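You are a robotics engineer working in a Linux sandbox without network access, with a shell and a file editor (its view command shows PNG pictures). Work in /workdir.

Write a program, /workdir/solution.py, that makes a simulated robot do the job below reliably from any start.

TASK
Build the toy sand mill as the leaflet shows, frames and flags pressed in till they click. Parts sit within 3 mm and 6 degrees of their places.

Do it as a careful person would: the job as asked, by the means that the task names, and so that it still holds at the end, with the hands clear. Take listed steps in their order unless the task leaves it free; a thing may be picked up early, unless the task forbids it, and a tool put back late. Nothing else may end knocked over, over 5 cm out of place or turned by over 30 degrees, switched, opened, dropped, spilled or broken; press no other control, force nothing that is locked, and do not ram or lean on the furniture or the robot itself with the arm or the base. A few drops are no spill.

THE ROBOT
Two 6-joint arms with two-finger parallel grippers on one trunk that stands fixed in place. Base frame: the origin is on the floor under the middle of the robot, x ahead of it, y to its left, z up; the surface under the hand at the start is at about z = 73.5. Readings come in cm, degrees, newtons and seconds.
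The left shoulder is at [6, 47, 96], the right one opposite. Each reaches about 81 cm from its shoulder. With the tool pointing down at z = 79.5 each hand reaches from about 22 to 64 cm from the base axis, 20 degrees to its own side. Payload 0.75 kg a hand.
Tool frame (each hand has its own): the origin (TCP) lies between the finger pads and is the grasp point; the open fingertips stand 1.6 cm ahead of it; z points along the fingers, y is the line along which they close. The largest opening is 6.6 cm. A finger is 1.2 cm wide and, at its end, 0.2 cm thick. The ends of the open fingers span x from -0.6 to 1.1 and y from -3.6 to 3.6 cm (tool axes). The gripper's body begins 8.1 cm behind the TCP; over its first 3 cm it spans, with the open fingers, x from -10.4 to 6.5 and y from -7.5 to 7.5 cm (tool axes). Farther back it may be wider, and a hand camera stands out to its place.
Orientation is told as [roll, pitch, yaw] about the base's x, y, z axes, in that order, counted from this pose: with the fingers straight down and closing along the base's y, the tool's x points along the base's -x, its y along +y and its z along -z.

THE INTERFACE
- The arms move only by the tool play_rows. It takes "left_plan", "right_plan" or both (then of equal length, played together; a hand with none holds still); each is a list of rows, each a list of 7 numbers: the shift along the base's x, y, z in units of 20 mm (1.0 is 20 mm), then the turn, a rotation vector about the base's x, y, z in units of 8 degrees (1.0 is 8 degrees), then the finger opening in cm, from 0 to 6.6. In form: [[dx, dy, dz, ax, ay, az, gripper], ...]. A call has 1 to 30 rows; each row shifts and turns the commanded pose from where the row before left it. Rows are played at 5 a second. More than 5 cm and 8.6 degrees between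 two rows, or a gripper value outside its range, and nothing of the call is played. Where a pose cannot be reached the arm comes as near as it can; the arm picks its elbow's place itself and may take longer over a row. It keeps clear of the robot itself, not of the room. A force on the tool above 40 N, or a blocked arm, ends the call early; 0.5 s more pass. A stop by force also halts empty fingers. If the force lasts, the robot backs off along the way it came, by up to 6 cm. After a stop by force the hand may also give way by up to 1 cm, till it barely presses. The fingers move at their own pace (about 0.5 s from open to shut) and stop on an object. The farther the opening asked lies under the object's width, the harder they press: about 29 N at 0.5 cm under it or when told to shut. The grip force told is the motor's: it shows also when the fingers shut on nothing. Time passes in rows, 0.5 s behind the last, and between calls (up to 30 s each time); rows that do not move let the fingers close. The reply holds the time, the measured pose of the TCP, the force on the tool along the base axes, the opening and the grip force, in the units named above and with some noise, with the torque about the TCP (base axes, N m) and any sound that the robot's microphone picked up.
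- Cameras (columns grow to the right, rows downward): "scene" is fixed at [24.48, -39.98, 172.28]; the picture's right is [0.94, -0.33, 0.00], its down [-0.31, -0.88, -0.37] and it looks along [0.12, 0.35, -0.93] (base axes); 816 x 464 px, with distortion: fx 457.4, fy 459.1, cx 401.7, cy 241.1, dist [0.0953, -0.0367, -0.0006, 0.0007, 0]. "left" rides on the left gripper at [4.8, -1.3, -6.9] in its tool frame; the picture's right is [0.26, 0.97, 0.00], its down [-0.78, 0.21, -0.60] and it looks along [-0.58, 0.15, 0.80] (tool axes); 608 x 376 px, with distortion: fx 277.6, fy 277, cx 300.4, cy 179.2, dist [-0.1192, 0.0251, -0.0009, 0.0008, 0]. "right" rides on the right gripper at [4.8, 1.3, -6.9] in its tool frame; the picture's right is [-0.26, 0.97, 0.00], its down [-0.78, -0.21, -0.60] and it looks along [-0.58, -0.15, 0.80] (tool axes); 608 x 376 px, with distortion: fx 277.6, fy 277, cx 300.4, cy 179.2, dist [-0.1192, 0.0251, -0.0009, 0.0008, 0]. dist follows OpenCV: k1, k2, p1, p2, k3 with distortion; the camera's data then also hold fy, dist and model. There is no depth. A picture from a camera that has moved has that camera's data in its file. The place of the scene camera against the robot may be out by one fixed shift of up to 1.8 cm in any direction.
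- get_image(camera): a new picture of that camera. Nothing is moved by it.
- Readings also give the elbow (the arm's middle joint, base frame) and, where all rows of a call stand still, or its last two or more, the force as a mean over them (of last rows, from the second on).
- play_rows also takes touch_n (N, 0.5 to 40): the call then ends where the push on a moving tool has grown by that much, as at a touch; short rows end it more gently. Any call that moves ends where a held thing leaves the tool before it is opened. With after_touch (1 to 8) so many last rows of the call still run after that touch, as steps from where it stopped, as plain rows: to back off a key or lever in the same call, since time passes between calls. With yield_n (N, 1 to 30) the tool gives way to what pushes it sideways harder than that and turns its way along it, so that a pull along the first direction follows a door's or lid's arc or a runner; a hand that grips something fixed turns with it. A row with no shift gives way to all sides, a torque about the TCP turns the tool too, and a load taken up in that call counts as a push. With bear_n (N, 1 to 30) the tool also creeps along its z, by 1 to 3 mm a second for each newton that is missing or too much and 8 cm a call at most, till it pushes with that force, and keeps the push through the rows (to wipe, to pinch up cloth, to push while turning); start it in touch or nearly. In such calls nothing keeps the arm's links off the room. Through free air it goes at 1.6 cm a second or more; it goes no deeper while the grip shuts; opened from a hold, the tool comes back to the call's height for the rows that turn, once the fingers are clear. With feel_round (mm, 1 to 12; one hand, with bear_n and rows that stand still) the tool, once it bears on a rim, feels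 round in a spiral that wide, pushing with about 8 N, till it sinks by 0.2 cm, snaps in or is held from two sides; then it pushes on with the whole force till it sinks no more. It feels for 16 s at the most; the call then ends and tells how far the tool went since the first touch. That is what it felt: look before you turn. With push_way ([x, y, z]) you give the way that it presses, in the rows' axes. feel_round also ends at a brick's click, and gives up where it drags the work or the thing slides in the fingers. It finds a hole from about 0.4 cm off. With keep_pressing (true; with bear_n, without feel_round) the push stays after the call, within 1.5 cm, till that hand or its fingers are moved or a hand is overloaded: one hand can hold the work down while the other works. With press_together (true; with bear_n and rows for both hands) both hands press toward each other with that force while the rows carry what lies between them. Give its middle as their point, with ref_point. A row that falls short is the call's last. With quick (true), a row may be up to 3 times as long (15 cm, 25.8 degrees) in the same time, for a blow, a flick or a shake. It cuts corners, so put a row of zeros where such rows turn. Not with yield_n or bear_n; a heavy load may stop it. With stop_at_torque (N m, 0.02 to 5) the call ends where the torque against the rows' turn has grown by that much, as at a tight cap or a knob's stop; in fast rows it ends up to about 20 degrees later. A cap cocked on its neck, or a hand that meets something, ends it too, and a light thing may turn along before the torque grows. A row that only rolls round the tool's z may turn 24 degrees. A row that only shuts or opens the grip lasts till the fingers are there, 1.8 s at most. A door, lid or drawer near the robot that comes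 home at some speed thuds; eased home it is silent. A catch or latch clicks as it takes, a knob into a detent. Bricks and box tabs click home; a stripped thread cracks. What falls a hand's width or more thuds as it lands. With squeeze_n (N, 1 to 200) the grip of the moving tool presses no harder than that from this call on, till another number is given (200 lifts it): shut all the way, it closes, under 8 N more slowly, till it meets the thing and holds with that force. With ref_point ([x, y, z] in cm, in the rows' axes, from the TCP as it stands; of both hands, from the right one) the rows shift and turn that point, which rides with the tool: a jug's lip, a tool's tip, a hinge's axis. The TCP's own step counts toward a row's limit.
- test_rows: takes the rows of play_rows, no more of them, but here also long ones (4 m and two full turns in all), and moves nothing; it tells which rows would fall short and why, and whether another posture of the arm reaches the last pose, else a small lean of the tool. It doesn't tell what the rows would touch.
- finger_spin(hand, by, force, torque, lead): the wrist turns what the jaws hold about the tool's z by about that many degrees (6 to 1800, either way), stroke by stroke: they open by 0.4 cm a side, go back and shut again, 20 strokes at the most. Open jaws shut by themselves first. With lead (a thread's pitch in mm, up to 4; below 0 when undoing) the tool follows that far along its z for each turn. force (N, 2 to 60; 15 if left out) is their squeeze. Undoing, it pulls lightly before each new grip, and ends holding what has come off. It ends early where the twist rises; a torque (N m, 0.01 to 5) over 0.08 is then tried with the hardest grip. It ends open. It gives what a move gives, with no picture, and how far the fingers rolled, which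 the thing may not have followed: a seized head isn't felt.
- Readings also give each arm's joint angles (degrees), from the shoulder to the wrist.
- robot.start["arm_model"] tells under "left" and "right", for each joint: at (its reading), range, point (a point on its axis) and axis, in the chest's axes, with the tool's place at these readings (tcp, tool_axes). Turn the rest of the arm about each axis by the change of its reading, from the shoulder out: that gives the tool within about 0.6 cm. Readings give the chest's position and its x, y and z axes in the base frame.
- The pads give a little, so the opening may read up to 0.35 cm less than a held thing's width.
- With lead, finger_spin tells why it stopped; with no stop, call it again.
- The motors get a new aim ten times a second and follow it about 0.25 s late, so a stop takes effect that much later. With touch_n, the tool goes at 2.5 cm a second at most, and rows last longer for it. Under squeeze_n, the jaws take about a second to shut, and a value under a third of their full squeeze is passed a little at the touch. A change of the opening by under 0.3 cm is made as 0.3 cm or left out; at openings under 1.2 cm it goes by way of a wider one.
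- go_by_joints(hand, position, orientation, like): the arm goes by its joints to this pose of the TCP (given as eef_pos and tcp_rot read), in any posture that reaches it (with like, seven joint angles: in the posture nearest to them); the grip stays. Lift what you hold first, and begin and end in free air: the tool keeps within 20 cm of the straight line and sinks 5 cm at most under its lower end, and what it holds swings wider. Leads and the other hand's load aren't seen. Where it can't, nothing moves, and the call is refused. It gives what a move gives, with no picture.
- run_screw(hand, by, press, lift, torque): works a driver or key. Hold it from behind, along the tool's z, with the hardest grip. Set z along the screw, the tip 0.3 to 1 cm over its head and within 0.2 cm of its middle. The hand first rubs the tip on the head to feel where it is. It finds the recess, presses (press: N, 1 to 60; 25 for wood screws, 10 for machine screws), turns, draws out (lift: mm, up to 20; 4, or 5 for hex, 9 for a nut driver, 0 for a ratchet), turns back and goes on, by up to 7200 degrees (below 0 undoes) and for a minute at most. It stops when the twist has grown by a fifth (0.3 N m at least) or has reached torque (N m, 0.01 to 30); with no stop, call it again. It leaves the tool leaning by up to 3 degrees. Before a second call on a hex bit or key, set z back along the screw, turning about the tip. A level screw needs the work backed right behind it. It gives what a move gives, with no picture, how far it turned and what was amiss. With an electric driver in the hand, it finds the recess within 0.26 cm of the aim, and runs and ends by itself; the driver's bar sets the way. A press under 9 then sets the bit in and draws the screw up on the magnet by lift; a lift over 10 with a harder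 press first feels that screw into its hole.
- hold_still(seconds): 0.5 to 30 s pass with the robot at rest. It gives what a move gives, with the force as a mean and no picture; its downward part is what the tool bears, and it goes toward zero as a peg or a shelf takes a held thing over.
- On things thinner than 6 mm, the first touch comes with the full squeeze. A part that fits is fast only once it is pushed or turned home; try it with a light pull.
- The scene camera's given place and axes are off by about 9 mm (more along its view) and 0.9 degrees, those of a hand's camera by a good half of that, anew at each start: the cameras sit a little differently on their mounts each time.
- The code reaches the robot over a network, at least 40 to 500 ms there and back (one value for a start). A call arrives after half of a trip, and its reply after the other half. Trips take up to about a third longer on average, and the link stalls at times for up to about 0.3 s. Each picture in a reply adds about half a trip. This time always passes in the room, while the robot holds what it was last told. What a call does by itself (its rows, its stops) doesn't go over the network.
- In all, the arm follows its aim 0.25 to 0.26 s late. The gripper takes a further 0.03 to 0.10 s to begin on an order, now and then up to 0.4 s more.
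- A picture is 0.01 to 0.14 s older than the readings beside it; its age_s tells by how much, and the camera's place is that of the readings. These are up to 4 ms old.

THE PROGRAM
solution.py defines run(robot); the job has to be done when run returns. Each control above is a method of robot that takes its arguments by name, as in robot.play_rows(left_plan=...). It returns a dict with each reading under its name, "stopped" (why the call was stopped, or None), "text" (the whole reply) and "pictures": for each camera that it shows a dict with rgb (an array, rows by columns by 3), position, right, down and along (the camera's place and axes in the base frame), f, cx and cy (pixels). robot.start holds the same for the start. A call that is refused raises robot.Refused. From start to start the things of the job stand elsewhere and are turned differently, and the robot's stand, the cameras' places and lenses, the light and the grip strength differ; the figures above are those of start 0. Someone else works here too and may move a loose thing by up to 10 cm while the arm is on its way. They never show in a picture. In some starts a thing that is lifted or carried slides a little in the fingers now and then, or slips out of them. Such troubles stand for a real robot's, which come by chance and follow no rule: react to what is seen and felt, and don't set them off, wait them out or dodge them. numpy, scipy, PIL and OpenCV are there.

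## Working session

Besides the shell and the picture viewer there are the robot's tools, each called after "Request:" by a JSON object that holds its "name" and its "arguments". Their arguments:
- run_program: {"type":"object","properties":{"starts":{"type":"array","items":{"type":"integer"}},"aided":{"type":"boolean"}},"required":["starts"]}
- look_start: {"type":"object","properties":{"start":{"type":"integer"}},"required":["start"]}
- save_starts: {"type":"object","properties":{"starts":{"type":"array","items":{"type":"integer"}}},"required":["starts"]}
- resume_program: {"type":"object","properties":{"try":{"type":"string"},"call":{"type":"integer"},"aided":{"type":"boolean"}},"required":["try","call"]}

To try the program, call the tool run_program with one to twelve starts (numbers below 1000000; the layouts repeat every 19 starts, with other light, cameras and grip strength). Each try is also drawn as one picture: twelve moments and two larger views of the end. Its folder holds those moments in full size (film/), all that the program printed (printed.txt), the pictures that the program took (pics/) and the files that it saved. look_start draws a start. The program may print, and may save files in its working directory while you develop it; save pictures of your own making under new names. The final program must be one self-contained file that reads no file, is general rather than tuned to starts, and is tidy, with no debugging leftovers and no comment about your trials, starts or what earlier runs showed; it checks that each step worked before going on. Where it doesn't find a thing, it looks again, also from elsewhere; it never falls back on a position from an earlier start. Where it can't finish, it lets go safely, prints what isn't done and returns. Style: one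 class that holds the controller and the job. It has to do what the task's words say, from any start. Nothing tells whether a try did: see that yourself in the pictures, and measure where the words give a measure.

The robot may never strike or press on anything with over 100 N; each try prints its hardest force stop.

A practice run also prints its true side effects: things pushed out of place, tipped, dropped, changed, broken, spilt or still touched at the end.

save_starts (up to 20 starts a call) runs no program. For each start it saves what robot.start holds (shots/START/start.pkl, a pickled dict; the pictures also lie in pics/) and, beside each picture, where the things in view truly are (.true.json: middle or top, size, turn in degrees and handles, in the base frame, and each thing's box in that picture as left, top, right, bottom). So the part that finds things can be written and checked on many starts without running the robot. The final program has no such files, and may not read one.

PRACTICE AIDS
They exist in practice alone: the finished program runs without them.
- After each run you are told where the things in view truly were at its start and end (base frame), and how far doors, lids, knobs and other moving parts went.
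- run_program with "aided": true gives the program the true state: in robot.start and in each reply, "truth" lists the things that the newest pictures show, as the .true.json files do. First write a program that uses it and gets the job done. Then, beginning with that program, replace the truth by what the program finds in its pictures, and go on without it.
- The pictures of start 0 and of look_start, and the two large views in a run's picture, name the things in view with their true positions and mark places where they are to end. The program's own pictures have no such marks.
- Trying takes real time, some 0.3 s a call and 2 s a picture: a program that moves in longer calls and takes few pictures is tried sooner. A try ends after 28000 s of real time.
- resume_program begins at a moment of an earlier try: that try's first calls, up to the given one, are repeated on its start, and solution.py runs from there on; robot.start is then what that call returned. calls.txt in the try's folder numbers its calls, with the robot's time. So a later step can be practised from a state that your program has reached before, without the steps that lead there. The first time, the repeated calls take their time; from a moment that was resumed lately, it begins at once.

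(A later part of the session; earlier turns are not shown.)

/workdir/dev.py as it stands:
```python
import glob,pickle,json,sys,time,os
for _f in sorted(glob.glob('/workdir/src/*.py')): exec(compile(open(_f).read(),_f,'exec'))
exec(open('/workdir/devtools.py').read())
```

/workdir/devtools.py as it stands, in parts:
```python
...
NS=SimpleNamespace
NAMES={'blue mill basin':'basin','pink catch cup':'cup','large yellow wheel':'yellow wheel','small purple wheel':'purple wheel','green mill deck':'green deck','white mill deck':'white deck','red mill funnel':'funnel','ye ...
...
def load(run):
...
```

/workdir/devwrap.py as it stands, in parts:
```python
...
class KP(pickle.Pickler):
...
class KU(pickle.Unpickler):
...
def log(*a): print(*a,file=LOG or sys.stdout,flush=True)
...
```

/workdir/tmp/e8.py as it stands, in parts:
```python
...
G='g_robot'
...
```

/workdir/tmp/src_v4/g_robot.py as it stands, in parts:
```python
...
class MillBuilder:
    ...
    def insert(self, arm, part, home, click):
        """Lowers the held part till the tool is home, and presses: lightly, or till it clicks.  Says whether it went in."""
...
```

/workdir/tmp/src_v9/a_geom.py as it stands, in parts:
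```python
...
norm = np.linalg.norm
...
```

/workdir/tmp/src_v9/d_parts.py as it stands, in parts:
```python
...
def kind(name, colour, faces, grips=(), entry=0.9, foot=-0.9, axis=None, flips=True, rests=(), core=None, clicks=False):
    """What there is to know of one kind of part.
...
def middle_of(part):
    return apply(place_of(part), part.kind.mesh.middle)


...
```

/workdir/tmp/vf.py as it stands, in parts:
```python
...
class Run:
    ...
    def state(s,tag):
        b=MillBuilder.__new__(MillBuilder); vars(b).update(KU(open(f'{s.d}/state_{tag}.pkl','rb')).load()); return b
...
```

Request:
{"name": "run_program", "arguments": {"starts": [103,109,112,113,114,115,116,117,118,62], "aided": true}}

```text
start 103: the program ran to its end; ended at 1342 s after 696 calls; force stops 0; side effects: none; picture: runs/027_start103/film.png
truly, at the start (base frame, cm): blue mill basin middle [52.0, -0.1, 74.3], turned 91.0 degrees; pink catch cup middle [39.0, 14.7, 75.3], turned 6.0 degrees; large yellow wheel middle [39.6, -22.7, 78.1], turned -90.0 degrees; green mill deck middle [37.9, 39.2, 74.7], turned -95.0 degrees; small purple wheel middle [49.1, -22.7, 77.4], turned -90.0 degrees; white mill deck middle [45.6, 27.5, 75.0], turned -169.0 degrees; red mill funnel middle [40.5, -34.5, 77.2], turned -90.0 degrees; yellow mill sieve middle [54.8, -43.5, 74.8], turned 1.0 degrees; tall red frame middle [57.9, 33.0, 79.6], turned -92.0 degrees; tall red frame middle [57.5, 21.5, 79.6], turned -92.0 degrees; short orange frame middle [57.7, 27.3, 78.5], turned -92.0 degrees; short orange frame middle [57.3, 15.7, 78.5], turned -92.0 degrees; green flag middle [61.9, -18.8, 74.4], turned 75.0 degrees; green flag middle [41.0, -41.7, 73.9], turned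 -101.0 degrees; wheel board middle [49.0, -27.5, 76.0], turned -90.0 degrees; frame board middle [48.6, 24.7, 74.5], turned -92.0 degrees
truly, at the end (base frame, cm): blue mill basin middle [36.5, -3.7, 74.3], turned -44.0 degrees; pink catch cup middle [36.5, -3.7, 74.8], turned 35.0 degrees; large yellow wheel middle [36.5, -3.6, 79.3], turned -44.0 degrees; green mill deck middle [36.5, -3.6, 83.7], turned 136.0 degrees; small purple wheel middle [36.5, -3.5, 87.2], turned -44.0 degrees; white mill deck middle [36.5, -3.6, 90.7], turned -44.0 degrees; red mill funnel middle [36.5, -3.5, 92.8], turned -7.0 degrees; yellow mill sieve middle [36.5, -3.5, 96.0], turned 5.0 degrees; tall red frame middle [39.5, -6.6, 79.1], turned -44.0 degrees; tall red frame middle [33.5, -0.8, 79.1], turned -44.0 degrees; short orange frame middle [39.5, -6.5, 87.2], turned -44.0 degrees; short orange frame middle [33.5, -0.7, 87.2], turned -44.0 degrees; green flag middle [34.1, -1.3, 94.7], turned -44.0 degrees; green flag middle [40.2, -7.1, 94.7], turned -44.0 degrees; wheel board middle [49.4, -27.3, 76.0], turned -90.0 degrees; frame board middle [48.6, 24.7, 74.5], turned -92.0 degrees
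[696 t1341 cpu213] 8:white deck is no longer where it was; 8:left arm stopped short: stopped in row; 8:white deck NOPLAN

start 109: the program ran to its end; ended at 1026 s after 677 calls; force stops 0; side effects: none; picture: runs/027_start109/film.png
truly, at the start (base frame, cm): blue mill basin middle [54.8, -2.2, 74.3], turned 158.0 degrees; pink catch cup middle [44.2, 12.3, 75.3], turned -45.0 degrees; large yellow wheel middle [31.9, -26.4, 78.1], turned -79.0 degrees; green mill deck middle [37.4, 28.0, 75.0], turned -94.0 degrees; small purple wheel middle [41.3, -24.5, 77.4], turned -79.0 degrees; white mill deck middle [49.8, 40.6, 74.1], turned 167.0 degrees; red mill funnel middle [36.2, -46.2, 75.4], turned 21.0 degrees; yellow mill sieve middle [50.3, -41.3, 75.3], turned -180.0 degrees; tall red frame middle [53.0, 32.2, 79.6], turned -90.0 degrees; tall red frame middle [53.0, 20.6, 79.6], turned -90.0 degrees; short orange frame middle [53.0, 26.4, 78.5], turned -90.0 degrees; short orange frame middle [53.0, 14.8, 78.5], turned -90.0 degrees; green flag middle [64.7, -21.9, 73.9], turned -88.0 degrees; green flag middle [41.5, -33.3, 74.8], turned -86.0 degrees; wheel board middle [42.1, -29.2, 76.0], turned -79.0 degrees; frame board middle [44.0, 23.5, 74.5], turned -90.0 degrees
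truly, at the end (base frame, cm): blue mill basin middle [35.5, -4.4, 74.3], turned -45.0 degrees; pink catch cup middle [35.4, -4.4, 74.8], turned -131.0 degrees; large yellow wheel middle [35.5, -4.5, 79.3], turned -46.0 degrees; green mill deck middle [35.6, -4.5, 83.7], turned -45.0 degrees; small purple wheel middle [35.5, -4.5, 87.2], turned -45.0 degrees; white mill deck middle [35.5, -4.6, 90.7], turned 135.0 degrees; red mill funnel middle [35.6, -4.6, 92.8], turned -59.0 degrees; yellow mill sieve middle [35.6, -4.5, 96.0], turned -31.0 degrees; tall red frame middle [38.5, -7.4, 79.1], turned -46.0 degrees; tall red frame middle [32.6, -1.4, 79.1], turned -45.0 degrees; short orange frame middle [38.5, -7.5, 87.2], turned -45.0 degrees; short orange frame middle [32.6, -1.5, 87.2], turned -45.0 degrees; green flag middle [33.3, -2.3, 94.7], turned -46.0 degrees; green flag middle [39.2, -8.2, 94.7], turned -45.0 degrees; wheel board middle [42.2, -29.2, 76.0], turned -79.0 degrees; frame board middle [44.0, 23.5, 74.5], turned -90.0 degrees
[677 t1026 cpu180] 8:white deck NOPLAN; 8:white deck NOPLAN

start 112: the program ran to its end; ended at 1252 s after 732 calls; force stops 0; side effects: none; picture: runs/027_start112/film.png
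truly, at the start (base frame, cm): blue mill basin middle [53.3, 4.5, 74.3], turned 23.0 degrees; pink catch cup middle [34.0, 28.2, 75.3], turned 170.0 degrees; large yellow wheel middle [34.6, -17.7, 78.1], turned -90.0 degrees; green mill deck middle [33.3, 39.0, 75.0], turned -131.0 degrees; small purple wheel middle [44.1, -17.7, 77.4], turned -90.0 degrees; white mill deck middle [43.0, 33.0, 75.0], turned -90.0 degrees; red mill funnel middle [35.4, -33.2, 76.9], turned -139.0 degrees; yellow mill sieve middle [45.0, -29.5, 75.7], turned -90.0 degrees; tall red frame middle [53.0, 37.2, 79.6], turned -90.0 degrees; tall red frame middle [53.0, 25.6, 79.6], turned -90.0 degrees; short orange frame middle [53.0, 31.4, 78.5], turned -90.0 degrees; short orange frame middle [53.0, 19.8, 78.5], turned -90.0 degrees; green flag middle [61.8, -22.4, 73.9], turned -145.0 degrees; green flag middle [55.2, -35.2, 74.3], turned -55.0 degrees; frame board middle [44.0, 28.5, 74.5], turned -90.0 degrees; wheel board middle [44.0, -22.5, 76.0], turned -90.0 degrees
truly, at the end (base frame, cm): blue mill basin middle [35.1, 1.7, 74.3], turned -45.0 degrees; pink catch cup middle [35.2, 1.5, 74.8], turned 83.0 degrees; large yellow wheel middle [35.3, 1.6, 79.3], turned -45.0 degrees; green mill deck middle [35.2, 1.6, 83.7], turned 135.0 degrees; small purple wheel middle [35.2, 1.7, 87.2], turned -45.0 degrees; white mill deck middle [35.2, 1.6, 90.7], turned -45.0 degrees; red mill funnel middle [35.2, 1.6, 92.8], turned 138.0 degrees; yellow mill sieve middle [35.2, 1.6, 96.0], turned -89.0 degrees; tall red frame middle [32.2, 4.7, 79.1], turned -45.0 degrees; tall red frame middle [38.1, -1.3, 79.1], turned -45.0 degrees; short orange frame middle [38.1, -1.3, 87.2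], turned 135.0 degrees; short orange frame middle [32.2, 4.6, 87.2], turned 135.0 degrees; green flag middle [31.7, -43.7, 73.9], turned 45.0 degrees; green flag middle [38.9, -2.1, 94.7], turned -45.0 degrees; frame board middle [44.0, 28.5, 74.5], turned -90.0 degrees; wheel board middle [44.0, -22.5, 76.0], turned -90.0 degrees
[732 t1252 cpu264] 0:cup is no longer where it was; 5:DROP1; 6:DROP5; 8:DROP4; 8:white deck NOPLAN; 8:white deck NOPLAN; 8:white deck NOPLAN; 8:white deck NOPLAN; 8:white deck NOPLAN; 10:right arm stopped short: out of reach; 10:right arm stopped short: out of reach; 10:right arm stopped short: out of reach; 10:right arm stopped short: out of reach; 10:right arm stopped short: out of reach; 10:right arm stopped short: out of reach; 10:right arm stopped short: out of reach; 10:right arm stopped short: out of reach; 10:GIVEN UP

start 113: the program ran to its end; ended at 1335 s after 795 calls; force stops 0; side effects: none; picture: runs/027_start113/film.png
truly, at the start (base frame, cm): blue mill basin middle [49.3, 0.4, 74.3], turned -100.0 degrees; pink catch cup middle [34.6, 15.6, 75.3], turned 154.0 degrees; large yellow wheel middle [30.1, -22.6, 78.1], turned -89.0 degrees; green mill deck middle [27.4, 29.4, 75.0], turned -89.0 degrees; small purple wheel middle [39.6, -22.5, 77.4], turned -89.0 degrees; white mill deck middle [35.2, 39.7, 74.7], turned -86.0 degrees; yellow mill sieve middle [45.8, -40.6, 75.4], turned -48.0 degrees; tall red frame middle [46.3, 34.0, 79.6], turned -89.0 degrees; tall red frame middle [46.5, 22.4, 79.6], turned -89.0 degrees; short orange frame middle [46.4, 28.2, 78.5], turned -89.0 degrees; short orange frame middle [46.6, 16.6, 78.5], turned -89.0 degrees; green flag middle [56.5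, -36.6, 73.9], turned -166.0 degrees; green flag middle [45.8, -32.4, 74.8], turned 172.0 degrees; wheel board middle [39.6, -27.3, 76.0], turned -89.0 degrees; frame board middle [37.5, 25.1, 74.5], turned -89.0 degrees; cream cloth tub middle [67.5, -57.6, 77.0], turned 180.0 degrees
truly, at the end (base frame, cm): blue mill basin middle [35.4, -3.6, 74.3], turned -46.0 degrees; pink catch cup middle [35.5, -3.5, 74.8], turned -11.0 degrees; large yellow wheel middle [35.4, -3.7, 79.3], turned -46.0 degrees; green mill deck middle [35.4, -3.5, 83.7], turned 134.0 degrees; small purple wheel middle [35.4, -3.5, 87.2], turned -46.0 degrees; white mill deck middle [35.3, -3.5, 90.7], turned 134.0 degrees; red mill funnel middle [35.4, -3.5, 92.8], turned -89.0 degrees; yellow mill sieve middle [35.5, -3.4, 96.0], turned -161.0 degrees; tall red frame middle [38.3, -6.6, 79.1], turned 134.0 degrees; tall red frame middle [32.5, -0.6, 79.1], turned -46.0 degrees; short orange frame middle [32.4, -0.5, 87.2], turned 134.0 degrees; short orange frame middle [38.3, -6.5, 87.2], turned -46.0 degrees; green flag middle [33.1, -1.2, 94.7], turned -46.0 degrees; green flag middle [38.9, -7.2, 94.7], turned -47.0 degrees; wheel board middle [39.6, -27.3, 76.0], turned -89.0 degrees; frame board middle [37.5, 25.1, 74.5], turned -89.0 degrees
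[795 t1335 cpu197] 1:DROP0; 4:DROP1; 6:DROP1; 12:DROP3; 12:miss; 12:miss

start 114: the program ran to its end; ended at 1238 s after 910 calls; force stops 0; side effects: none; picture: runs/027_start114/film.png
truly, at the start (base frame, cm): blue mill basin middle [46.7, -7.2, 74.3], turned -16.0 degrees; pink catch cup middle [42.4, 12.7, 75.3], turned -171.0 degrees; large yellow wheel middle [34.6, -27.7, 78.1], turned -90.0 degrees; green mill deck middle [31.9, 24.0, 75.0], turned 103.0 degrees; small purple wheel middle [44.1, -27.7, 77.4], turned -90.0 degrees; white mill deck middle [44.1, 29.7, 75.0], turned -95.0 degrees; red mill funnel middle [35.5, -39.5, 77.2], turned -90.0 degrees; yellow mill sieve middle [48.2, -40.4, 75.7], turned 5.0 degrees; tall red frame middle [53.0, 27.2, 79.6], turned -90.0 degrees; tall red frame middle [53.0, 15.6, 79.6], turned -90.0 degrees; short orange frame middle [53.0, 21.4, 78.5], turned -90.0 degrees; short orange frame middle [53.0, 9.8, 78.5], turned -90.0 degrees; green flag middle [58.4, -36.1, 74.5], turned 7.0 degrees; green flag middle [42.8, -44.4, 74.4], turned 34.0 degrees; wheel board middle [44.0, -32.5, 76.0], turned -90.0 degrees; frame board middle [44.0, 18.5, 74.5], turned -90.0 degrees
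truly, at the end (base frame, cm): blue mill basin middle [35.5, -4.9, 74.3], turned -46.0 degrees; pink catch cup middle [35.5, -5.1, 74.8], turned -3.0 degrees; large yellow wheel middle [35.6, -4.9, 79.3], turned -46.0 degrees; green mill deck middle [35.6, -4.9, 83.7], turned 134.0 degrees; small purple wheel middle [35.6, -4.9, 87.2], turned -45.0 degrees; white mill deck middle [35.6, -4.9, 90.7], turned 134.0 degrees; red mill funnel middle [35.6, -5.0, 92.8], turned -13.0 degrees; yellow mill sieve middle [35.6, -5.0, 96.0], turned 92.0 degrees; tall red frame middle [38.4, -7.9, 79.1], turned 134.0 degrees; tall red frame middle [32.6, -1.9, 79.1], turned -46.0 degrees; short orange frame middle [38.5, -7.9, 87.2], turned 135.0 degrees; short orange frame middle [32.6, -1.9, 87.2], turned -45.0 degrees; green flag middle [33.4, -2.6, 94.7], turned -46.0 degrees; green flag middle [39.2, -8.6, 94.7], turned -46.0 degrees; wheel board middle [44.1, -32.5, 76.0], turned -90.0 degrees; frame board middle [43.9, 18.5, 74.5], turned -90.0 degrees
[910 t1238 cpu208] 0:cup NOPLAN; 0:cup NOPLAN; 1:DROP4; 2:DROP1; 8:DROP2; 9:miss; 9:miss; 9:miss; 9:miss; 9:miss; 9:miss; 9:miss; 9:flag does not go in

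start 115: the program ran to its end; ended at 802 s after 523 calls; force stops 0; side effects: none; picture: runs/027_start115/film.png
truly, at the start (base frame, cm): blue mill basin middle [49.7, -7.0, 74.3], turned -28.0 degrees; pink catch cup middle [45.9, 7.3, 75.3], turned 28.0 degrees; large yellow wheel middle [40.3, -26.7, 78.1], turned -93.0 degrees; green mill deck middle [38.9, 18.4, 75.0], turned 139.0 degrees; small purple wheel middle [49.8, -27.2, 77.4], turned -93.0 degrees; white mill deck middle [50.5, 26.0, 75.0], turned -99.0 degrees; red mill funnel middle [40.6, -38.5, 77.2], turned -93.0 degrees; yellow mill sieve middle [59.1, -43.2, 75.7], turned 49.0 degrees; tall red frame middle [58.0, 27.2, 79.6], turned -90.0 degrees; tall red frame middle [58.0, 15.6, 79.6], turned -90.0 degrees; short orange frame middle [58.0, 21.4, 78.5], turned -90.0 degrees; short orange frame middle [58.0, 9.8, 78.5], turned -90.0 degrees; green flag middle [64.2, -31.4, 74.8], turned -176.0 degrees; green flag middle [48.1, -50.0, 73.9], turned -139.0 degrees; frame board middle [49.0, 18.5, 74.5], turned -90.0 degrees; wheel board middle [49.5, -32.0, 76.0], turned -93.0 degrees
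truly, at the end (base frame, cm): blue mill basin middle [36.9, -5.2, 74.3], turned -45.0 degrees; pink catch cup middle [36.8, -5.3, 74.8], turned -5.0 degrees; large yellow wheel middle [36.9, -5.3, 79.3], turned -46.0 degrees; green mill deck middle [36.8, -5.3, 83.7], turned 135.0 degrees; small purple wheel middle [36.9, -5.2, 87.2], turned -45.0 degrees; white mill deck middle [43.6, 24.4, 75.0], turned -89.0 degrees; red mill funnel middle [40.6, -38.5, 77.2], turned -93.0 degrees; yellow mill sieve middle [59.1, -43.2, 75.7], turned 49.0 degrees; tall red frame middle [39.8, -8.2, 79.1], turned -45.0 degrees; tall red frame middle [33.9, -2.2, 79.1], turned -45.0 degrees; short orange frame middle [33.9, -2.3, 87.2], turned -46.0 degrees; short orange frame middle [39.8, -8.3, 87.2], turned -45.0 degrees; green flag middle [64.2, -31.4, 74.8], turned -176.0 degrees; green flag middle [48.1, -50.0, 73.9], turned -139.0 degrees; wheel board middle [49.5, -32.0, 76.0], turned -93.0 degrees; frame board middle [49.0, 18.5, 74.5], turned -90.0 degrees
Stopped: the white deck did not get to its place.  Not in place: white deck, flag, flag, funnel, sieve.
[523 t802 cpu186] 2:red frame NOPLAN; 2:DROP4; 5:DROP3; 8:DROP3; 8:white deck NOPLAN; 8:white deck NOPLAN; 8:white deck NOPLAN; 8:white deck NOPLAN; 8:white deck NOPLAN; 8:white deck NOPLAN; 8:white deck NOPLAN

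start 116: the program ran to its end; ended at 1390 s after 816 calls; force stops 0; side effects: none; picture: runs/027_start116/film.png
truly, at the start (base frame, cm): blue mill basin middle [44.5, -6.4, 74.3], turned 162.0 degrees; pink catch cup middle [33.0, 9.0, 75.3], turned 155.0 degrees; large yellow wheel middle [33.0, -30.4, 78.1], turned -84.0 degrees; green mill deck middle [31.7, 23.7, 75.0], turned -93.0 degrees; small purple wheel middle [42.5, -29.4, 77.4], turned -84.0 degrees; white mill deck middle [40.7, 23.2, 75.0], turned -93.0 degrees; red mill funnel middle [53.6, -46.7, 76.0], turned -107.0 degrees; yellow mill sieve middle [40.9, -47.9, 75.3], turned -84.0 degrees; tall red frame middle [50.9, 26.8, 79.6], turned -93.0 degrees; tall red frame middle [50.2, 15.2, 79.6], turned -93.0 degrees; short orange frame middle [50.5, 21.0, 78.5], turned -93.0 degrees; short orange frame middle [49.9, 9.4, 78.5], turned -93.0 degrees; green flag middle [55.8, -22.4, 74.3], turned 36.0 degrees; green flag middle [49.8, -35.4, 74.8], turned -172.0 degrees; wheel board middle [42.9, -34.2, 76.0], turned -84.0 degrees; frame board middle [41.4, 18.6, 74.5], turned -93.0 degrees
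truly, at the end (base frame, cm): blue mill basin middle [35.4, -5.0, 74.3], turned -45.0 degrees; pink catch cup middle [35.6, -5.0, 74.8], turned 40.0 degrees; large yellow wheel middle [35.4, -5.0, 79.3], turned -46.0 degrees; green mill deck middle [35.5, -4.9, 83.7], turned -45.0 degrees; small purple wheel middle [35.4, -4.9, 87.2], turned -46.0 degrees; white mill deck middle [35.5, -4.9, 90.7], turned -45.0 degrees; red mill funnel middle [35.4, -4.8, 92.8], turned 56.0 degrees; yellow mill sieve middle [35.4, -4.7, 96.0], turned 130.0 degrees; tall red frame middle [38.4, -8.0, 79.1], turned -45.0 degrees; tall red frame middle [32.5, -2.0, 79.1], turned -45.0 degrees; short orange frame middle [32.5, -2.0, 87.2], turned -44.0 degrees; short orange frame middle [38.4, -7.9, 87.2], turned -45.0 degrees; green flag middle [33.2, -2.6, 94.7], turned -45.0 degrees; green flag middle [39.1, -8.5, 94.7], turned -46.0 degrees; wheel board middle [42.9, -34.2, 76.0], turned -84.0 degrees; frame board middle [41.4, 18.6, 74.5], turned -93.0 degrees
[816 t1390 cpu251] 0:cup is no longer where it was; 0:cup NOPLAN; 0:cup NOPLAN; 0:cup NOPLAN; 0:cup NOPLAN; 0:cup NOPLAN; 0:cup NOPLAN; 0:cup NOPLAN; 5:DROP1; 6:DROP5; 8:DROP5; 9:miss; 9:miss; 9:miss

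start 117: the program ran to its end; ended at 1220 s after 792 calls; force stops 1, the hardest at 40 N; side effects: none; picture: runs/027_start117/film.png
truly, at the start (base frame, cm): blue mill basin middle [47.7, 3.9, 74.3], turned 29.0 degrees; pink catch cup middle [31.2, 21.0, 75.3], turned -144.0 degrees; large yellow wheel middle [34.6, -17.7, 78.1], turned -90.0 degrees; green mill deck middle [33.4, 32.3, 75.0], turned -48.0 degrees; small purple wheel middle [44.1, -17.7, 77.4], turned -90.0 degrees; white mill deck middle [43.0, 33.0, 75.0], turned -90.0 degrees; red mill funnel middle [47.6, -38.1, 76.0], turned 115.0 degrees; yellow mill sieve middle [38.3, -34.6, 75.6], turned 122.0 degrees; tall red frame middle [53.0, 37.2, 79.6], turned -90.0 degrees; tall red frame middle [53.0, 25.6, 79.6], turned -90.0 degrees; short orange frame middle [53.0, 31.4, 78.5], turned -90.0 degrees; short orange frame middle [53.0, 19.8, 78.5], turned -90.0 degrees; green flag middle [54.8, -13.4, 74.7], turned -178.0 degrees; green flag middle [53.3, -29.9, 74.8], turned 108.0 degrees; frame board middle [44.0, 28.5, 74.5], turned -90.0 degrees; wheel board middle [44.0, -22.5, 76.0], turned -90.0 degrees
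truly, at the end (base frame, cm): blue mill basin middle [35.2, 0.9, 74.3], turned -46.0 degrees; pink catch cup middle [35.0, 1.0, 74.8], turned -129.0 degrees; large yellow wheel middle [35.1, 0.9, 79.3], turned -46.0 degrees; green mill deck middle [35.2, 0.8, 83.7], turned 134.0 degrees; small purple wheel middle [35.0, 0.9, 87.2], turned -46.0 degrees; white mill deck middle [35.2, 0.8, 90.7], turned -46.0 degrees; red mill funnel middle [35.3, 0.7, 92.8], turned 117.0 degrees; yellow mill sieve middle [35.2, 0.8, 96.0], turned -31.0 degrees; tall red frame middle [38.1, -2.1, 79.1], turned -46.0 degrees; tall red frame middle [32.2, 3.9, 79.1], turned -46.0 degrees; short orange frame middle [38.1, -2.2, 87.2], turned -46.0 degrees; short orange frame middle [32.2, 3.8, 87.2], turned -46.0 degrees; green flag middle [32.9, 3.1, 94.7], turned -46.0 degrees; green flag middle [38.8, -2.9, 94.7], turned -45.0 degrees; frame board middle [44.0, 28.5, 74.5], turned -90.0 degrees; wheel board middle [43.9, -22.5, 76.0], turned -90.0 degrees
[792 t1220 cpu208] 1:DROP5; 4:DROP1; 6:DROP3; 10:right arm stopped short: stopped in r; 12:DROP2

start 118: the program ran to its end; ended at 1078 s after 779 calls; force stops 0; side effects: none; picture: runs/027_start118/film.png
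truly, at the start (base frame, cm): blue mill basin middle [52.5, -5.8, 74.3], turned 63.0 degrees; pink catch cup middle [45.1, 10.6, 75.3], turned 170.0 degrees; large yellow wheel middle [35.9, -28.8, 78.1], turned -91.0 degrees; green mill deck middle [35.7, 25.3, 75.0], turned 94.0 degrees; small purple wheel middle [45.4, -29.0, 77.4], turned -91.0 degrees; white mill deck middle [46.9, 34.1, 74.6], turned -26.0 degrees; red mill funnel middle [36.6, -40.6, 77.2], turned -91.0 degrees; yellow mill sieve middle [47.9, -42.2, 75.7], turned 148.0 degrees; tall red frame middle [53.0, 27.2, 79.6], turned -90.0 degrees; tall red frame middle [53.0, 15.6, 79.6], turned -90.0 degrees; short orange frame middle [53.0, 21.4, 78.5], turned -90.0 degrees; short orange frame middle [53.0, 9.8, 78.5], turned -90.0 degrees; green flag middle [62.8, -35.4, 73.9], turned 174.0 degrees; green flag middle [55.1, -39.2, 78.9], turned -91.0 degrees; wheel board middle [45.2, -33.8, 76.0], turned -91.0 degrees; frame board middle [44.0, 18.5, 74.5], turned -90.0 degrees
truly, at the end (base frame, cm): blue mill basin middle [34.4, -5.0, 74.3], turned -56.0 degrees; pink catch cup middle [34.3, -5.1, 74.8], turned 118.0 degrees; large yellow wheel middle [34.5, -5.2, 79.3], turned -56.0 degrees; green mill deck middle [34.4, -5.0, 83.7], turned 123.0 degrees; small purple wheel middle [34.5, -5.1, 87.2], turned -57.0 degrees; white mill deck middle [34.4, -5.1, 90.7], turned -57.0 degrees; red mill funnel middle [34.4, -5.0, 92.8], turned -29.0 degrees; yellow mill sieve middle [34.3, -5.1, 96.0], turned -143.0 degrees; tall red frame middle [36.7, -8.5, 79.1], turned -56.0 degrees; tall red frame middle [32.1, -1.5, 79.1], turned 122.0 degrees; short orange frame middle [36.7, -8.5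, 87.2], turned 123.0 degrees; short orange frame middle [32.1, -1.5, 87.2], turned -57.0 degrees; green flag middle [32.6, -2.4, 94.7], turned -57.0 degrees; green flag middle [37.2, -9.4, 94.7], turned -57.0 degrees; wheel board middle [45.2, -33.8, 76.0], turned -91.0 degrees; frame board middle [44.0, 18.5, 74.5], turned -90.0 degrees
[779 t1078 cpu186] 1:DROP5; 2:DROP5; 2:red frame NOPLAN; 2:red frame NOPLAN; 2:miss; 4:green deck is no longer where it was; 8:DROP2; 10:flag sits in fingers so that it canno; 10:miss; 10:miss

start 62: the program ran to its end; ended at 1092 s after 796 calls; force stops 0; side effects: none; picture: runs/027_start62/film.png
truly, at the start (base frame, cm): blue mill basin middle [39.8, -10.7, 74.3], turned -77.0 degrees; pink catch cup middle [36.4, 4.9, 75.3], turned -131.0 degrees; large yellow wheel middle [29.2, -35.7, 78.1], turned -90.0 degrees; green mill deck middle [26.3, 19.1, 75.0], turned -94.0 degrees; small purple wheel middle [38.7, -35.6, 77.4], turned -90.0 degrees; white mill deck middle [35.3, 18.5, 75.0], turned -94.0 degrees; red mill funnel middle [30.3, -47.5, 77.2], turned -90.0 degrees; yellow mill sieve middle [40.2, -53.2, 75.4], turned -133.0 degrees; tall red frame middle [45.6, 21.9, 79.6], turned -94.0 degrees; tall red frame middle [44.7, 10.3, 79.6], turned -94.0 degrees; short orange frame middle [45.1, 16.1, 78.5], turned -94.0 degrees; short orange frame middle [44.3, 4.6, 78.5], turned -94.0 degrees; green flag middle [52.6, -46.0, 74.6], turned 7.0 degrees; green flag middle [49.9, -51.1, 74.6], turned 3.0 degrees; wheel board middle [38.7, -40.4, 76.0], turned -90.0 degrees; frame board middle [35.9, 13.9, 74.5], turned -94.0 degrees
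truly, at the end (base frame, cm): blue mill basin middle [34.7, -10.9, 74.3], turned -45.0 degrees; pink catch cup middle [34.6, -11.1, 74.8], turned -101.0 degrees; large yellow wheel middle [34.7, -10.9, 79.3], turned -46.0 degrees; green mill deck middle [34.7, -11.0, 83.7], turned 135.0 degrees; small purple wheel middle [34.8, -11.0, 87.2], turned -45.0 degrees; white mill deck middle [34.7, -11.1, 90.7], turned -45.0 degrees; red mill funnel middle [34.6, -11.1, 92.8], turned 85.0 degrees; yellow mill sieve middle [34.7, -11.1, 96.0], turned 24.0 degrees; tall red frame middle [37.7, -13.9, 79.1], turned -46.0 degrees; tall red frame middle [31.8, -8.0, 79.1], turned -46.0 degrees; short orange frame middle [37.6, -14.0, 87.2], turned -45.0 degrees; short orange frame middle [31.7, -8.0, 87.2], turned -46.0 degrees; green flag middle [38.3, -14.8, 94.7], turned -46.0 degrees; green flag middle [32.4, -8.8, 94.7], turned -47.0 degrees; wheel board middle [38.7, -40.4, 76.0], turned -90.0 degrees; frame board middle [35.9, 13.9, 74.5], turned -94.0 degrees
[796 t1092 cpu207] 1:DROP3; 2:DROP4; 8:DROP4; 8:redo; 8:miss; 9:miss; 10:miss; 10:miss
```

```bash
cd /workdir; cat tmp/fl.sh; W=190 tmp/fl.sh 027_start116 0 1 'plan|MISHAP|search|fit#|placed' | head -40
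```

```text
#!/bin/bash
# fl.sh RUN fromstep tostep pattern
sed -n "/^STEP $2 /,/^STEP $3 /p" /workdir/runs/$1/log.txt | grep -E "${4:-^ plan|MISHAP|placed|STEP|lower}" | sed 's/; the commanded pose.*//; s/ basin \[.*//; s/  */ /g' | cut -c1-${W:-190}
 plan [50 t110 cpu77] cup [32.87 8.41 74.82] left [33. 8.4 76.5] yaw-30 tilt12 roll-1 w 4.2 direct
 fit#4 cup s0.67 n46 [ 0.4 -0.3 -0.9 -1.46 -3.17 -1.27] | views [0.67]
 fit#5 cup s0.66 n44 [ 0.47 -0.41 -1.06 -3.5 -3.46 -0.43] | views [0.66]
 fit#6 cup s0.24 n44 [ 0.04 -0.05 -0.04 -2.65 -2.91 1.37] | views [0.65 0. ]
MISHAP [55 t121 cpu78] the cup is no longer where it was
 search cup ('m0.73 d0.92', array([33.85, 14.32, 74.55]), 4)
 fit#7 cup s0.67 n43 [-0.07 -0.43 -0.74 -9.4 4.43 -2.07] | views [0.67]
 fit#8 cup s0.68 n43 [-0.06 -0.44 -0.76 -9.51 3.67 -1.05] | views [0.68]
MISHAP [62 t135 cpu81] the cup cannot be taken to its place from where it seems to lie
 search cup ('m0.73 d0.72', array([33.93, 14.5 , 74.48]), 7)
 fit#9 cup s0.80 n53 [-0.05 -0.02 -0.32 1.92 -0.73 1.78] | views [0.8]
 fit#10 cup s0.77 n49 [ 0.07 0.08 -0.57 1.65 3.15 -2.17] | views [0.77]
MISHAP [68 t147 cpu85] the cup cannot be taken to its place from where it seems to lie
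 search cup ('m0.69 d0.97', array([33.98, 14.53, 74.36]), 5)
 fit#11 cup s0.62 n40 [ 0.13 -0.25 -0.68 -4.69 -2.76 0.49] | views [0.62]
 fit#12 cup s0.70 n43 [ 0.19 -0.27 -0.77 -3.99 -2.63 0.96] | views [0.7]
MISHAP [74 t160 cpu90] the cup cannot be taken to its place from where it seems to lie
 search cup ('m0.70 d0.73', array([33.93, 14.13, 74.31]), 7)
 fit#13 cup s0.68 n44 [-0.16 -0.23 -0.54 -8.73 5.78 -2.61] | views [0.68]
 fit#14 cup s0.70 n45 [-0.18 -0.27 -0.61 -8.24 6.09 -2.6 ] | views [0.7]
MISHAP [80 t176 cpu95] the cup cannot be taken to its place from where it seems to lie
 search cup ('m0.75 d0.72', array([33.99, 14.56, 74.34]), 7)
 fit#15 cup s0.82 n54 [-0.14 0.06 -0.18 2.06 -1.72 -3.07] | views [0.82]
 fit#16 cup s0.74 n48 [ 0.14 0.21 -0.69 2.32 -0.22 2.02] | views [0.74]
 plan [86 t189 cpu100] cup [34.01 14.51 74.25] left [33.7 14.3 75.9] yaw-132 tilt2 roll4 w 4.2 direct
 fit#17 cup s0.75 n46 [-0.23 -0.37 -0.68 -9.87 6.99 -1.16] | views [0.75]
 fit#18 cup s0.69 n44 [ -0.23 -0.4 -0.72 -10.37 6.91 0.56] | views [0.69]
MISHAP [88 t196 cpu103] the cup cannot be taken to its place from where it seems to lie
 search cup ('m0.72 d0.70', array([33.98, 14.52, 74.38]), 7)
 fit#19 cup s0.68 n44 [ 0.14 -0.28 -0.72 -5.34 -1.08 0.27] | views [0.68]
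 fit#20 cup s0.71 n45 [ 0.15 -0.28 -0.74 -4.91 -0.26 1.55] | views [0.71]
MISHAP [95 t211 cpu108] the cup cannot be taken to its place from where it seems to lie
 search cup ('m0.69 d0.70', array([33.93, 14.11, 74.33]), 6)
 fit#21 cup s0.66 n42 [-0.17 -0.2 -0.52 -7.9 5.77 -1.61] | views [0.66]
 fit#22 cup s0.68 n43 [-0.17 -0.3 -0.67 -7.7 5.78 -2.9 ] | views [0.68]
MISHAP [101 t226 cpu113] the cup cannot be taken to its place from where it seems to lie
 search cup ('m0.76 d0.67', array([33.94, 14.55, 74.48]), 7)
 fit#23 cup s0.76 n50 [-0.11 0.04 -0.29 1.5 -1.7 -0.12] | views [0.76]
 fit#24 cup s0.73 n45 [ 0.17 0.14 -0.75 1.15 -0.91 3.47] | views [0.73]
 plan [107 t240 cpu118] cup [33.99 14.47 74.29] left [33.7 14.3 75.9] yaw-131 tilt2 roll4 w 4.2 direct
```

```bash
cd /workdir && W=190 tmp/fl.sh 027_start115 8 9 'plan|MISHAP|search|fit#|placed' | head -30;  W=190 tmp/fl.sh 027_start109 8 9 'plan|MISHAP|search|fit#|placed' | head -16; W=190 tmp/fl.sh 027_start103 8 9 'plan|MISHAP|search|fit#|placed|picked' | head -26
```

```text
 plan [427 t611 cpu126] white deck [51.5 25.56 75.03] left [51.5 25.6 76.4] yaw-100 tilt15 roll1 w 5.2 direct
 fit#78 white deck s0.63 n148 [ 0.38 -0.32 -0.81 -5.61 -10.54 -0.61] | views [0.63]
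 fit#79 white deck s0.61 n140 [ 0.02 -0.16 -0.38 -1.71 -0.34 -0.5 ] | views [0.61]
 fit#80 white deck s0.85 n349 [-0.25 0.06 0.27 1.9 1.99 0.29] | views [0.75 0.97]
 fit#81 white deck held s0.94 n140 [-0. -0.01 0.01 -0.04 -0.35 0.29] | views [0.94]
 fit#82 white deck held s0.94 n140 [ 0.27 -0.01 -0.12 -0.09 17.64 0.29] | views [0.94]
 fit#83 white deck held s0.71 n102 [ -0.3 -0.07 0.13 -0.74 -16.65 -0.24] | views [0.71]
 fit#84 white deck held s0.24 n50 [-0.01 -0.01 -0.49 6.49 2.1 -4.53] | views [0.24]
 fit#85 white deck held s0.24 n36 [-0.18 -0.05 -0.26 11.29 -2.98 -2.78] | views [0.24]
MISHAP [444 t638 cpu128] DROP3
 search white deck ('m0.56 d0.51', array([51.34, 25.44, 75.03]), 1)
 fit#86 white deck s0.77 n177 [ 0.16 -0.12 -0.65 -2.6 -2.76 -0.38] | views [0.77]
 fit#87 white deck s0.77 n174 [ 0.16 -0.13 -0.66 -2.71 -2.91 -0.39] | views [0.77]
MISHAP [452 t656 cpu133] the white deck cannot be taken to its place from where it seems to lie
 search white deck ('m0.54 d0.51', array([51.31, 25.42, 75.03]), 1)
 fit#88 white deck s0.81 n184 [ 0.24 0.13 -0.61 1.55 -4.36 0.46] | views [0.81]
 fit#89 white deck s0.81 n185 [ 0.24 0.13 -0.61 1.54 -4.36 0.45] | views [0.81]
 plan [458 t669 cpu140] white deck [51.47 25.74 74.51] left [51.5 26.9 75.9] yaw-100 tilt-2 roll5 w 5.2 via [44.41 24. 74.4 ] [ 0. 0. 90.]
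 fit#90 white deck s0.67 n152 [-0.13 0.08 -0.06 -2.31 4.34 -0.68] | views [0.67]
 fit#91 white deck s0.67 n151 [-0.13 0.09 -0.06 -2.28 4.4 -0.68] | views [0.67]
 fit#92 white deck s0.83 n416 [-0.12 0.07 0.14 0.89 0.87 0.19] | views [0.75 0.89]
 fit#93 white deck held s0.90 n197 [ 0.07 -0.03 0. 0.47 0.05 -0.12] | views [0.9]
 placed [479 t703 cpu142] white deck [0.25 0.31] [44.47 23.94 74.64] [-0.3 -0.1 90.1] TRUE [-12.45 31.4 4. ] y-54 t0
 plan [479 t703 cpu143] white deck [44.47 23.94 75.24] left [44.5 24. 76.6] yaw-90 tilt15 roll0 w 5.2 direct
 fit#94 white deck s0.67 n158 [ 0.41 -0.11 -1.02 -3.01 -11.38 -0.37] | views [0.67]
 fit#95 white deck s0.65 n154 [ 0.42 -0.11 -1.02 -3.08 -11.65 -0.36] | views [0.65]
MISHAP [481 t706 cpu146] the white deck cannot be taken to its place from where it seems to lie
 search white deck ('m0.49 d0.49', array([44.53, 23.93, 74.96]), 2)
 fit#96 white deck s0.63 n138 [-0.19 0.04 -0.02 0.45 2.06 0.32] | views [0.63]
 fit#97 white deck s0.62 n137 [-0.18 0.04 -0.02 0.39 2.05 0.28] | views [0.62]
 plan [364 t528 cpu108] white deck [49.39 40.76 73.96] left [49.5 40.7 75.3] yaw-13 tilt10 roll1 w 5.2 direct
 fit#66 white deck s0.67 n165 [ 0.29 0.24 -0.72 8.74 -4.96 -0.68] | views [0.67]
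 fit#67 white deck s0.71 n176 [ 0.27 0.2 -0.69 7.4 -4.43 -0.71] | views [0.71]
MISHAP [366 t534 cpu110] the white deck cannot be taken to its place from where it seems to lie
 search white deck ('m0.52 d0.54', array([49.53, 40.73, 73.96]), 1)
 fit#68 white deck s0.82 n193 [ 0.08 -0.31 -0.81 -9.24 -0.37 0.42] | views [0.82]
 fit#69 white deck s0.82 n194 [ 0.08 -0.31 -0.81 -9.28 -0.34 0.41] | views [0.82]
MISHAP [372 t548 cpu115] the white deck cannot be taken to its place from where it seems to lie
 search white deck ('m0.52 d0.52', array([49.54, 40.75, 73.98]), 1)
 fit#70 white deck s0.68 n155 [-0.15 -0.25 -0.02 -1.3 0.8 -0.05] | views [0.68]
 fit#71 white deck s0.68 n154 [-0.15 -0.25 -0.02 -1.3 0.8 -0.05] | views [0.68]
 plan [378 t560 cpu120] white deck [49.44 40.62 74.05] left [49.6 40.6 75.4] yaw-13 tilt9 roll-0 w 5.2 direct
 fit#72 white deck s0.68 n151 [ 0.02 -0.03 -0.16 0.53 -0.71 -0.25] | views [0.68]
 fit#73 white deck s0.68 n143 [ 0.01 -0.04 -0.13 0.34 -0.54 -0.22] | views [0.68]
 fit#74 white deck s0.82 n334 [ 0.01 -0.07 -0.04 -0.12 0.38 0.07] | views [0.69 0.97]
 fit#75 white deck held s0.77 n148 [-0.05 0.02 -0.01 0.36 -0.06 0.16] | views [0.77]
 plan [360 t670 cpu114] white deck [45.51 27.39 74.8 ] left [45.6 27.4 76.1] yaw11 tilt11 roll0 w 5.2 direct
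 fit#64 white deck s0.74 n196 [-0.14 0.03 0.19 -0.63 1.18 -0.04] | views [0.74]
 fit#65 white deck s0.74 n196 [-0.15 0.04 0.21 -0.03 1.44 -0.05] | views [0.74]
 fit#66 white deck s0.38 n204 [ 0.08 -0.1 -0.02 -0.2 -0.1 -0.26] | views [0.73 0.04]
MISHAP [364 t680 cpu116] the white deck is no longer where it was
 search white deck ('m0.54 d0.46', array([41.39, 31.32, 74.99]), 0)
 fit#67 white deck s0.61 n162 [ 0.02 0.13 -0.01 0.32 0.47 -0.12] | views [0.61]
 fit#68 white deck s0.61 n162 [ 0.02 0.13 -0.01 0.32 0.47 -0.12] | views [0.61]
 plan [370 t696 cpu122] white deck [41.42 31.45 74.98] left [41.3 31.4 76.3] yaw-166 tilt10 roll-1 w 5.2 direct
 fit#69 white deck s0.65 n182 [-0.03 0.07 -0.07 -0.29 -0.08 -0.1 ] | views [0.65]
 fit#70 white deck s0.64 n176 [-0.03 0.07 -0.07 -0.27 -0.12 -0.08] | views [0.64]
 fit#71 white deck s0.78 n406 [ 0.06 -0.09 0.03 -0.03 -0.48 0.07] | views [0.64 0.93]
 fit#72 white deck held s0.78 n176 [-0.18 0.04 0.02 0.25 -0.04 -0.12] | views [0.78]
 fit#73 white deck held s0.46 n82 [ 0.07 -0.2 -0.32 -4.19 7.74 6.9 ] | views [0.46]
 fit#74 white deck held s0.78 n176 [ -0.37 0.04 0.17 0.22 -18.04 -0.15] | views [0.78]
 fit#75 white deck held s0.09 n19 [-0.01 -0.27 0.25 -1.46 8.78 -0.4 ] | views [0.09]
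 fit#76 white deck held s0.16 n27 [ 0. -0.01 -0.2 -6.02 2.07 9.65] | views [0.16]
 picked [383 t721 cpu124] w 5.1 m0.44 [-0.25 0.01 -0.06 0.34 0.15 -0.13]
 placed [386 t730 cpu125] white deck [35.94 58.32] [0.18 0.01 1.83] [-178.9 0.2 15.9] TRUE [-20.78 28.86 3.9 ] y-121 t0
MISHAP [386 t730 cpu125] the left arm stopped short: stopped in row 5 (left hand): the held thing left the tool
 search white deck ('m0.53 d0.54', array([41.59, 31.4 , 74.54]), 1)
 fit#77 white deck s0.74 n195 [-0.05 0.14 -0.24 8.27 1.06 -0.65] | views [0.74]
 fit#78 white deck s0.74 n196 [-0.05 0.14 -0.24 8.21 1.06 -0.66] | views [0.74]
MISHAP [394 t750 cpu131] the white deck cannot be taken to its place from where it seems to lie
 search white deck ('m0.54 d0.54', array([41.53, 31.43, 74.62]), 1)
 fit#79 white deck s0.73 n180 [-0.28 0.01 0.19 -1.05 0.34 -0.06] | views [0.73]
```

```bash
cd /workdir && S=400 C=4 PAD=25 python tmp/vf.py 027_start116 7r 7b 7 9 027_start115 86r 86b 86 94 027_start109 68r 68b 68 70
```

```text
7r cup 0.67 [33.49 13.68 73.11] [-8.   0.6  1.3]
7 cup 0.67 [33.49 13.68 73.11] [-8.   0.6  1.3]
9 cup 0.80 [34.11 14.54 73.37] [ 2.  -7.8  5. ]
86r white deck 0.77 [51.4  25.14 73.87] [-4.8 -1.2 79.7]
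86 white deck 0.77 [51.4  25.14 73.87] [-4.8 -1.2 79.7]
94 white deck 0.67 [44.98 23.74 73.71] [-11.6  -6.7  89.4]
68r white deck 0.82 [49.63 40.15 72.73] [ -2.1  12.2 166.5]
68 white deck 0.82 [49.63 40.15 72.73] [ -2.1  12.2 166.5]
70 white deck 0.68 [49.44 40.62 73.45] [  0.9   0.5 166.5]
```

View /workdir/tmp/m.png

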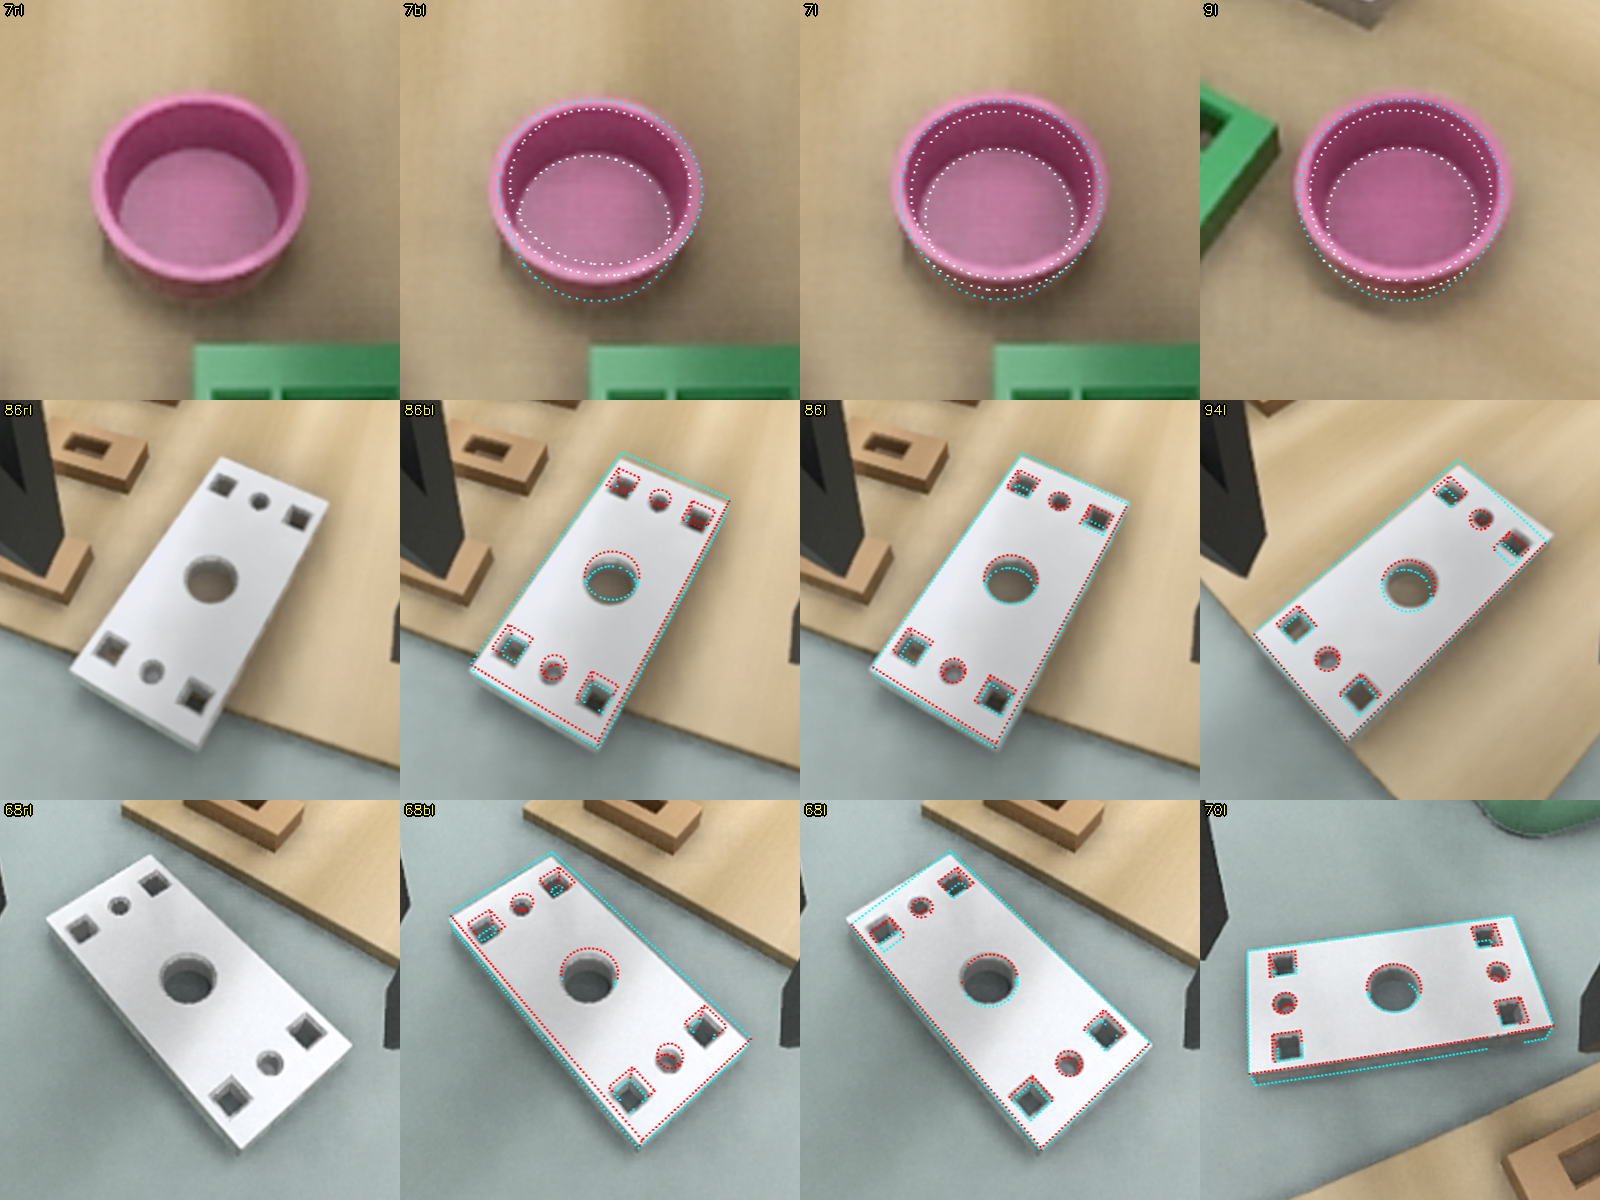

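```bash
cd /workdir && cat dev.py | head -30; cat > tmp/t32.py <<'E'
import sys; sys.path.insert(0,'tmp')
from vf import *
cv2.setNumThreads(1)
import re
C=[]
for d in sorted(sum((glob.glob('runs/%s*'%a) for a in ('024','025','027')),[])):
    L=open(d+'/log.txt').read().split('\n'); r=Run(d[5:]); b=r.state('step0'); prev=None
    for l in L:
        m=re.match(r'  fit#(\d+) ([a-z ]+?)  s',l)
        if not m or '| base' in l: continue
        k=int(m[1]); r.f.seek(r.off[k]); n,V,P,A=KU(r.f).load()
        if len(V)==1 and A[0][0]!=4: continue
        p=P[0]; tr=[t for v in V for t in r.G[v.pic][2]['truth'] if NAMES.get(t['name'])==p.kind.name]
        if not tr: continue
        t=min(tr[::-1],key=lambda t:norm(np.array(t['centre'])-middle_of(p)))
        if norm(np.array(t['centre'])-middle_of(p))>2.5: continue
        C.append(NS(run=d[5:],k=k,V=V,P=P,G=[r.G[v.pic] for v in V],boards=b.boards,t=t))
KP(open('tmp/close.pkl','wb')).dump(C); print(len(C))
E
time python tmp/t32.py
```

```text
import glob,pickle,json,sys,time,os
for _f in sorted(glob.glob('/workdir/src/*.py')): exec(compile(open(_f).read(),_f,'exec'))
exec(open('/workdir/devtools.py').read())
1336
real	0m11.799s
user	0m10.997s
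sys	0m0.335s
```

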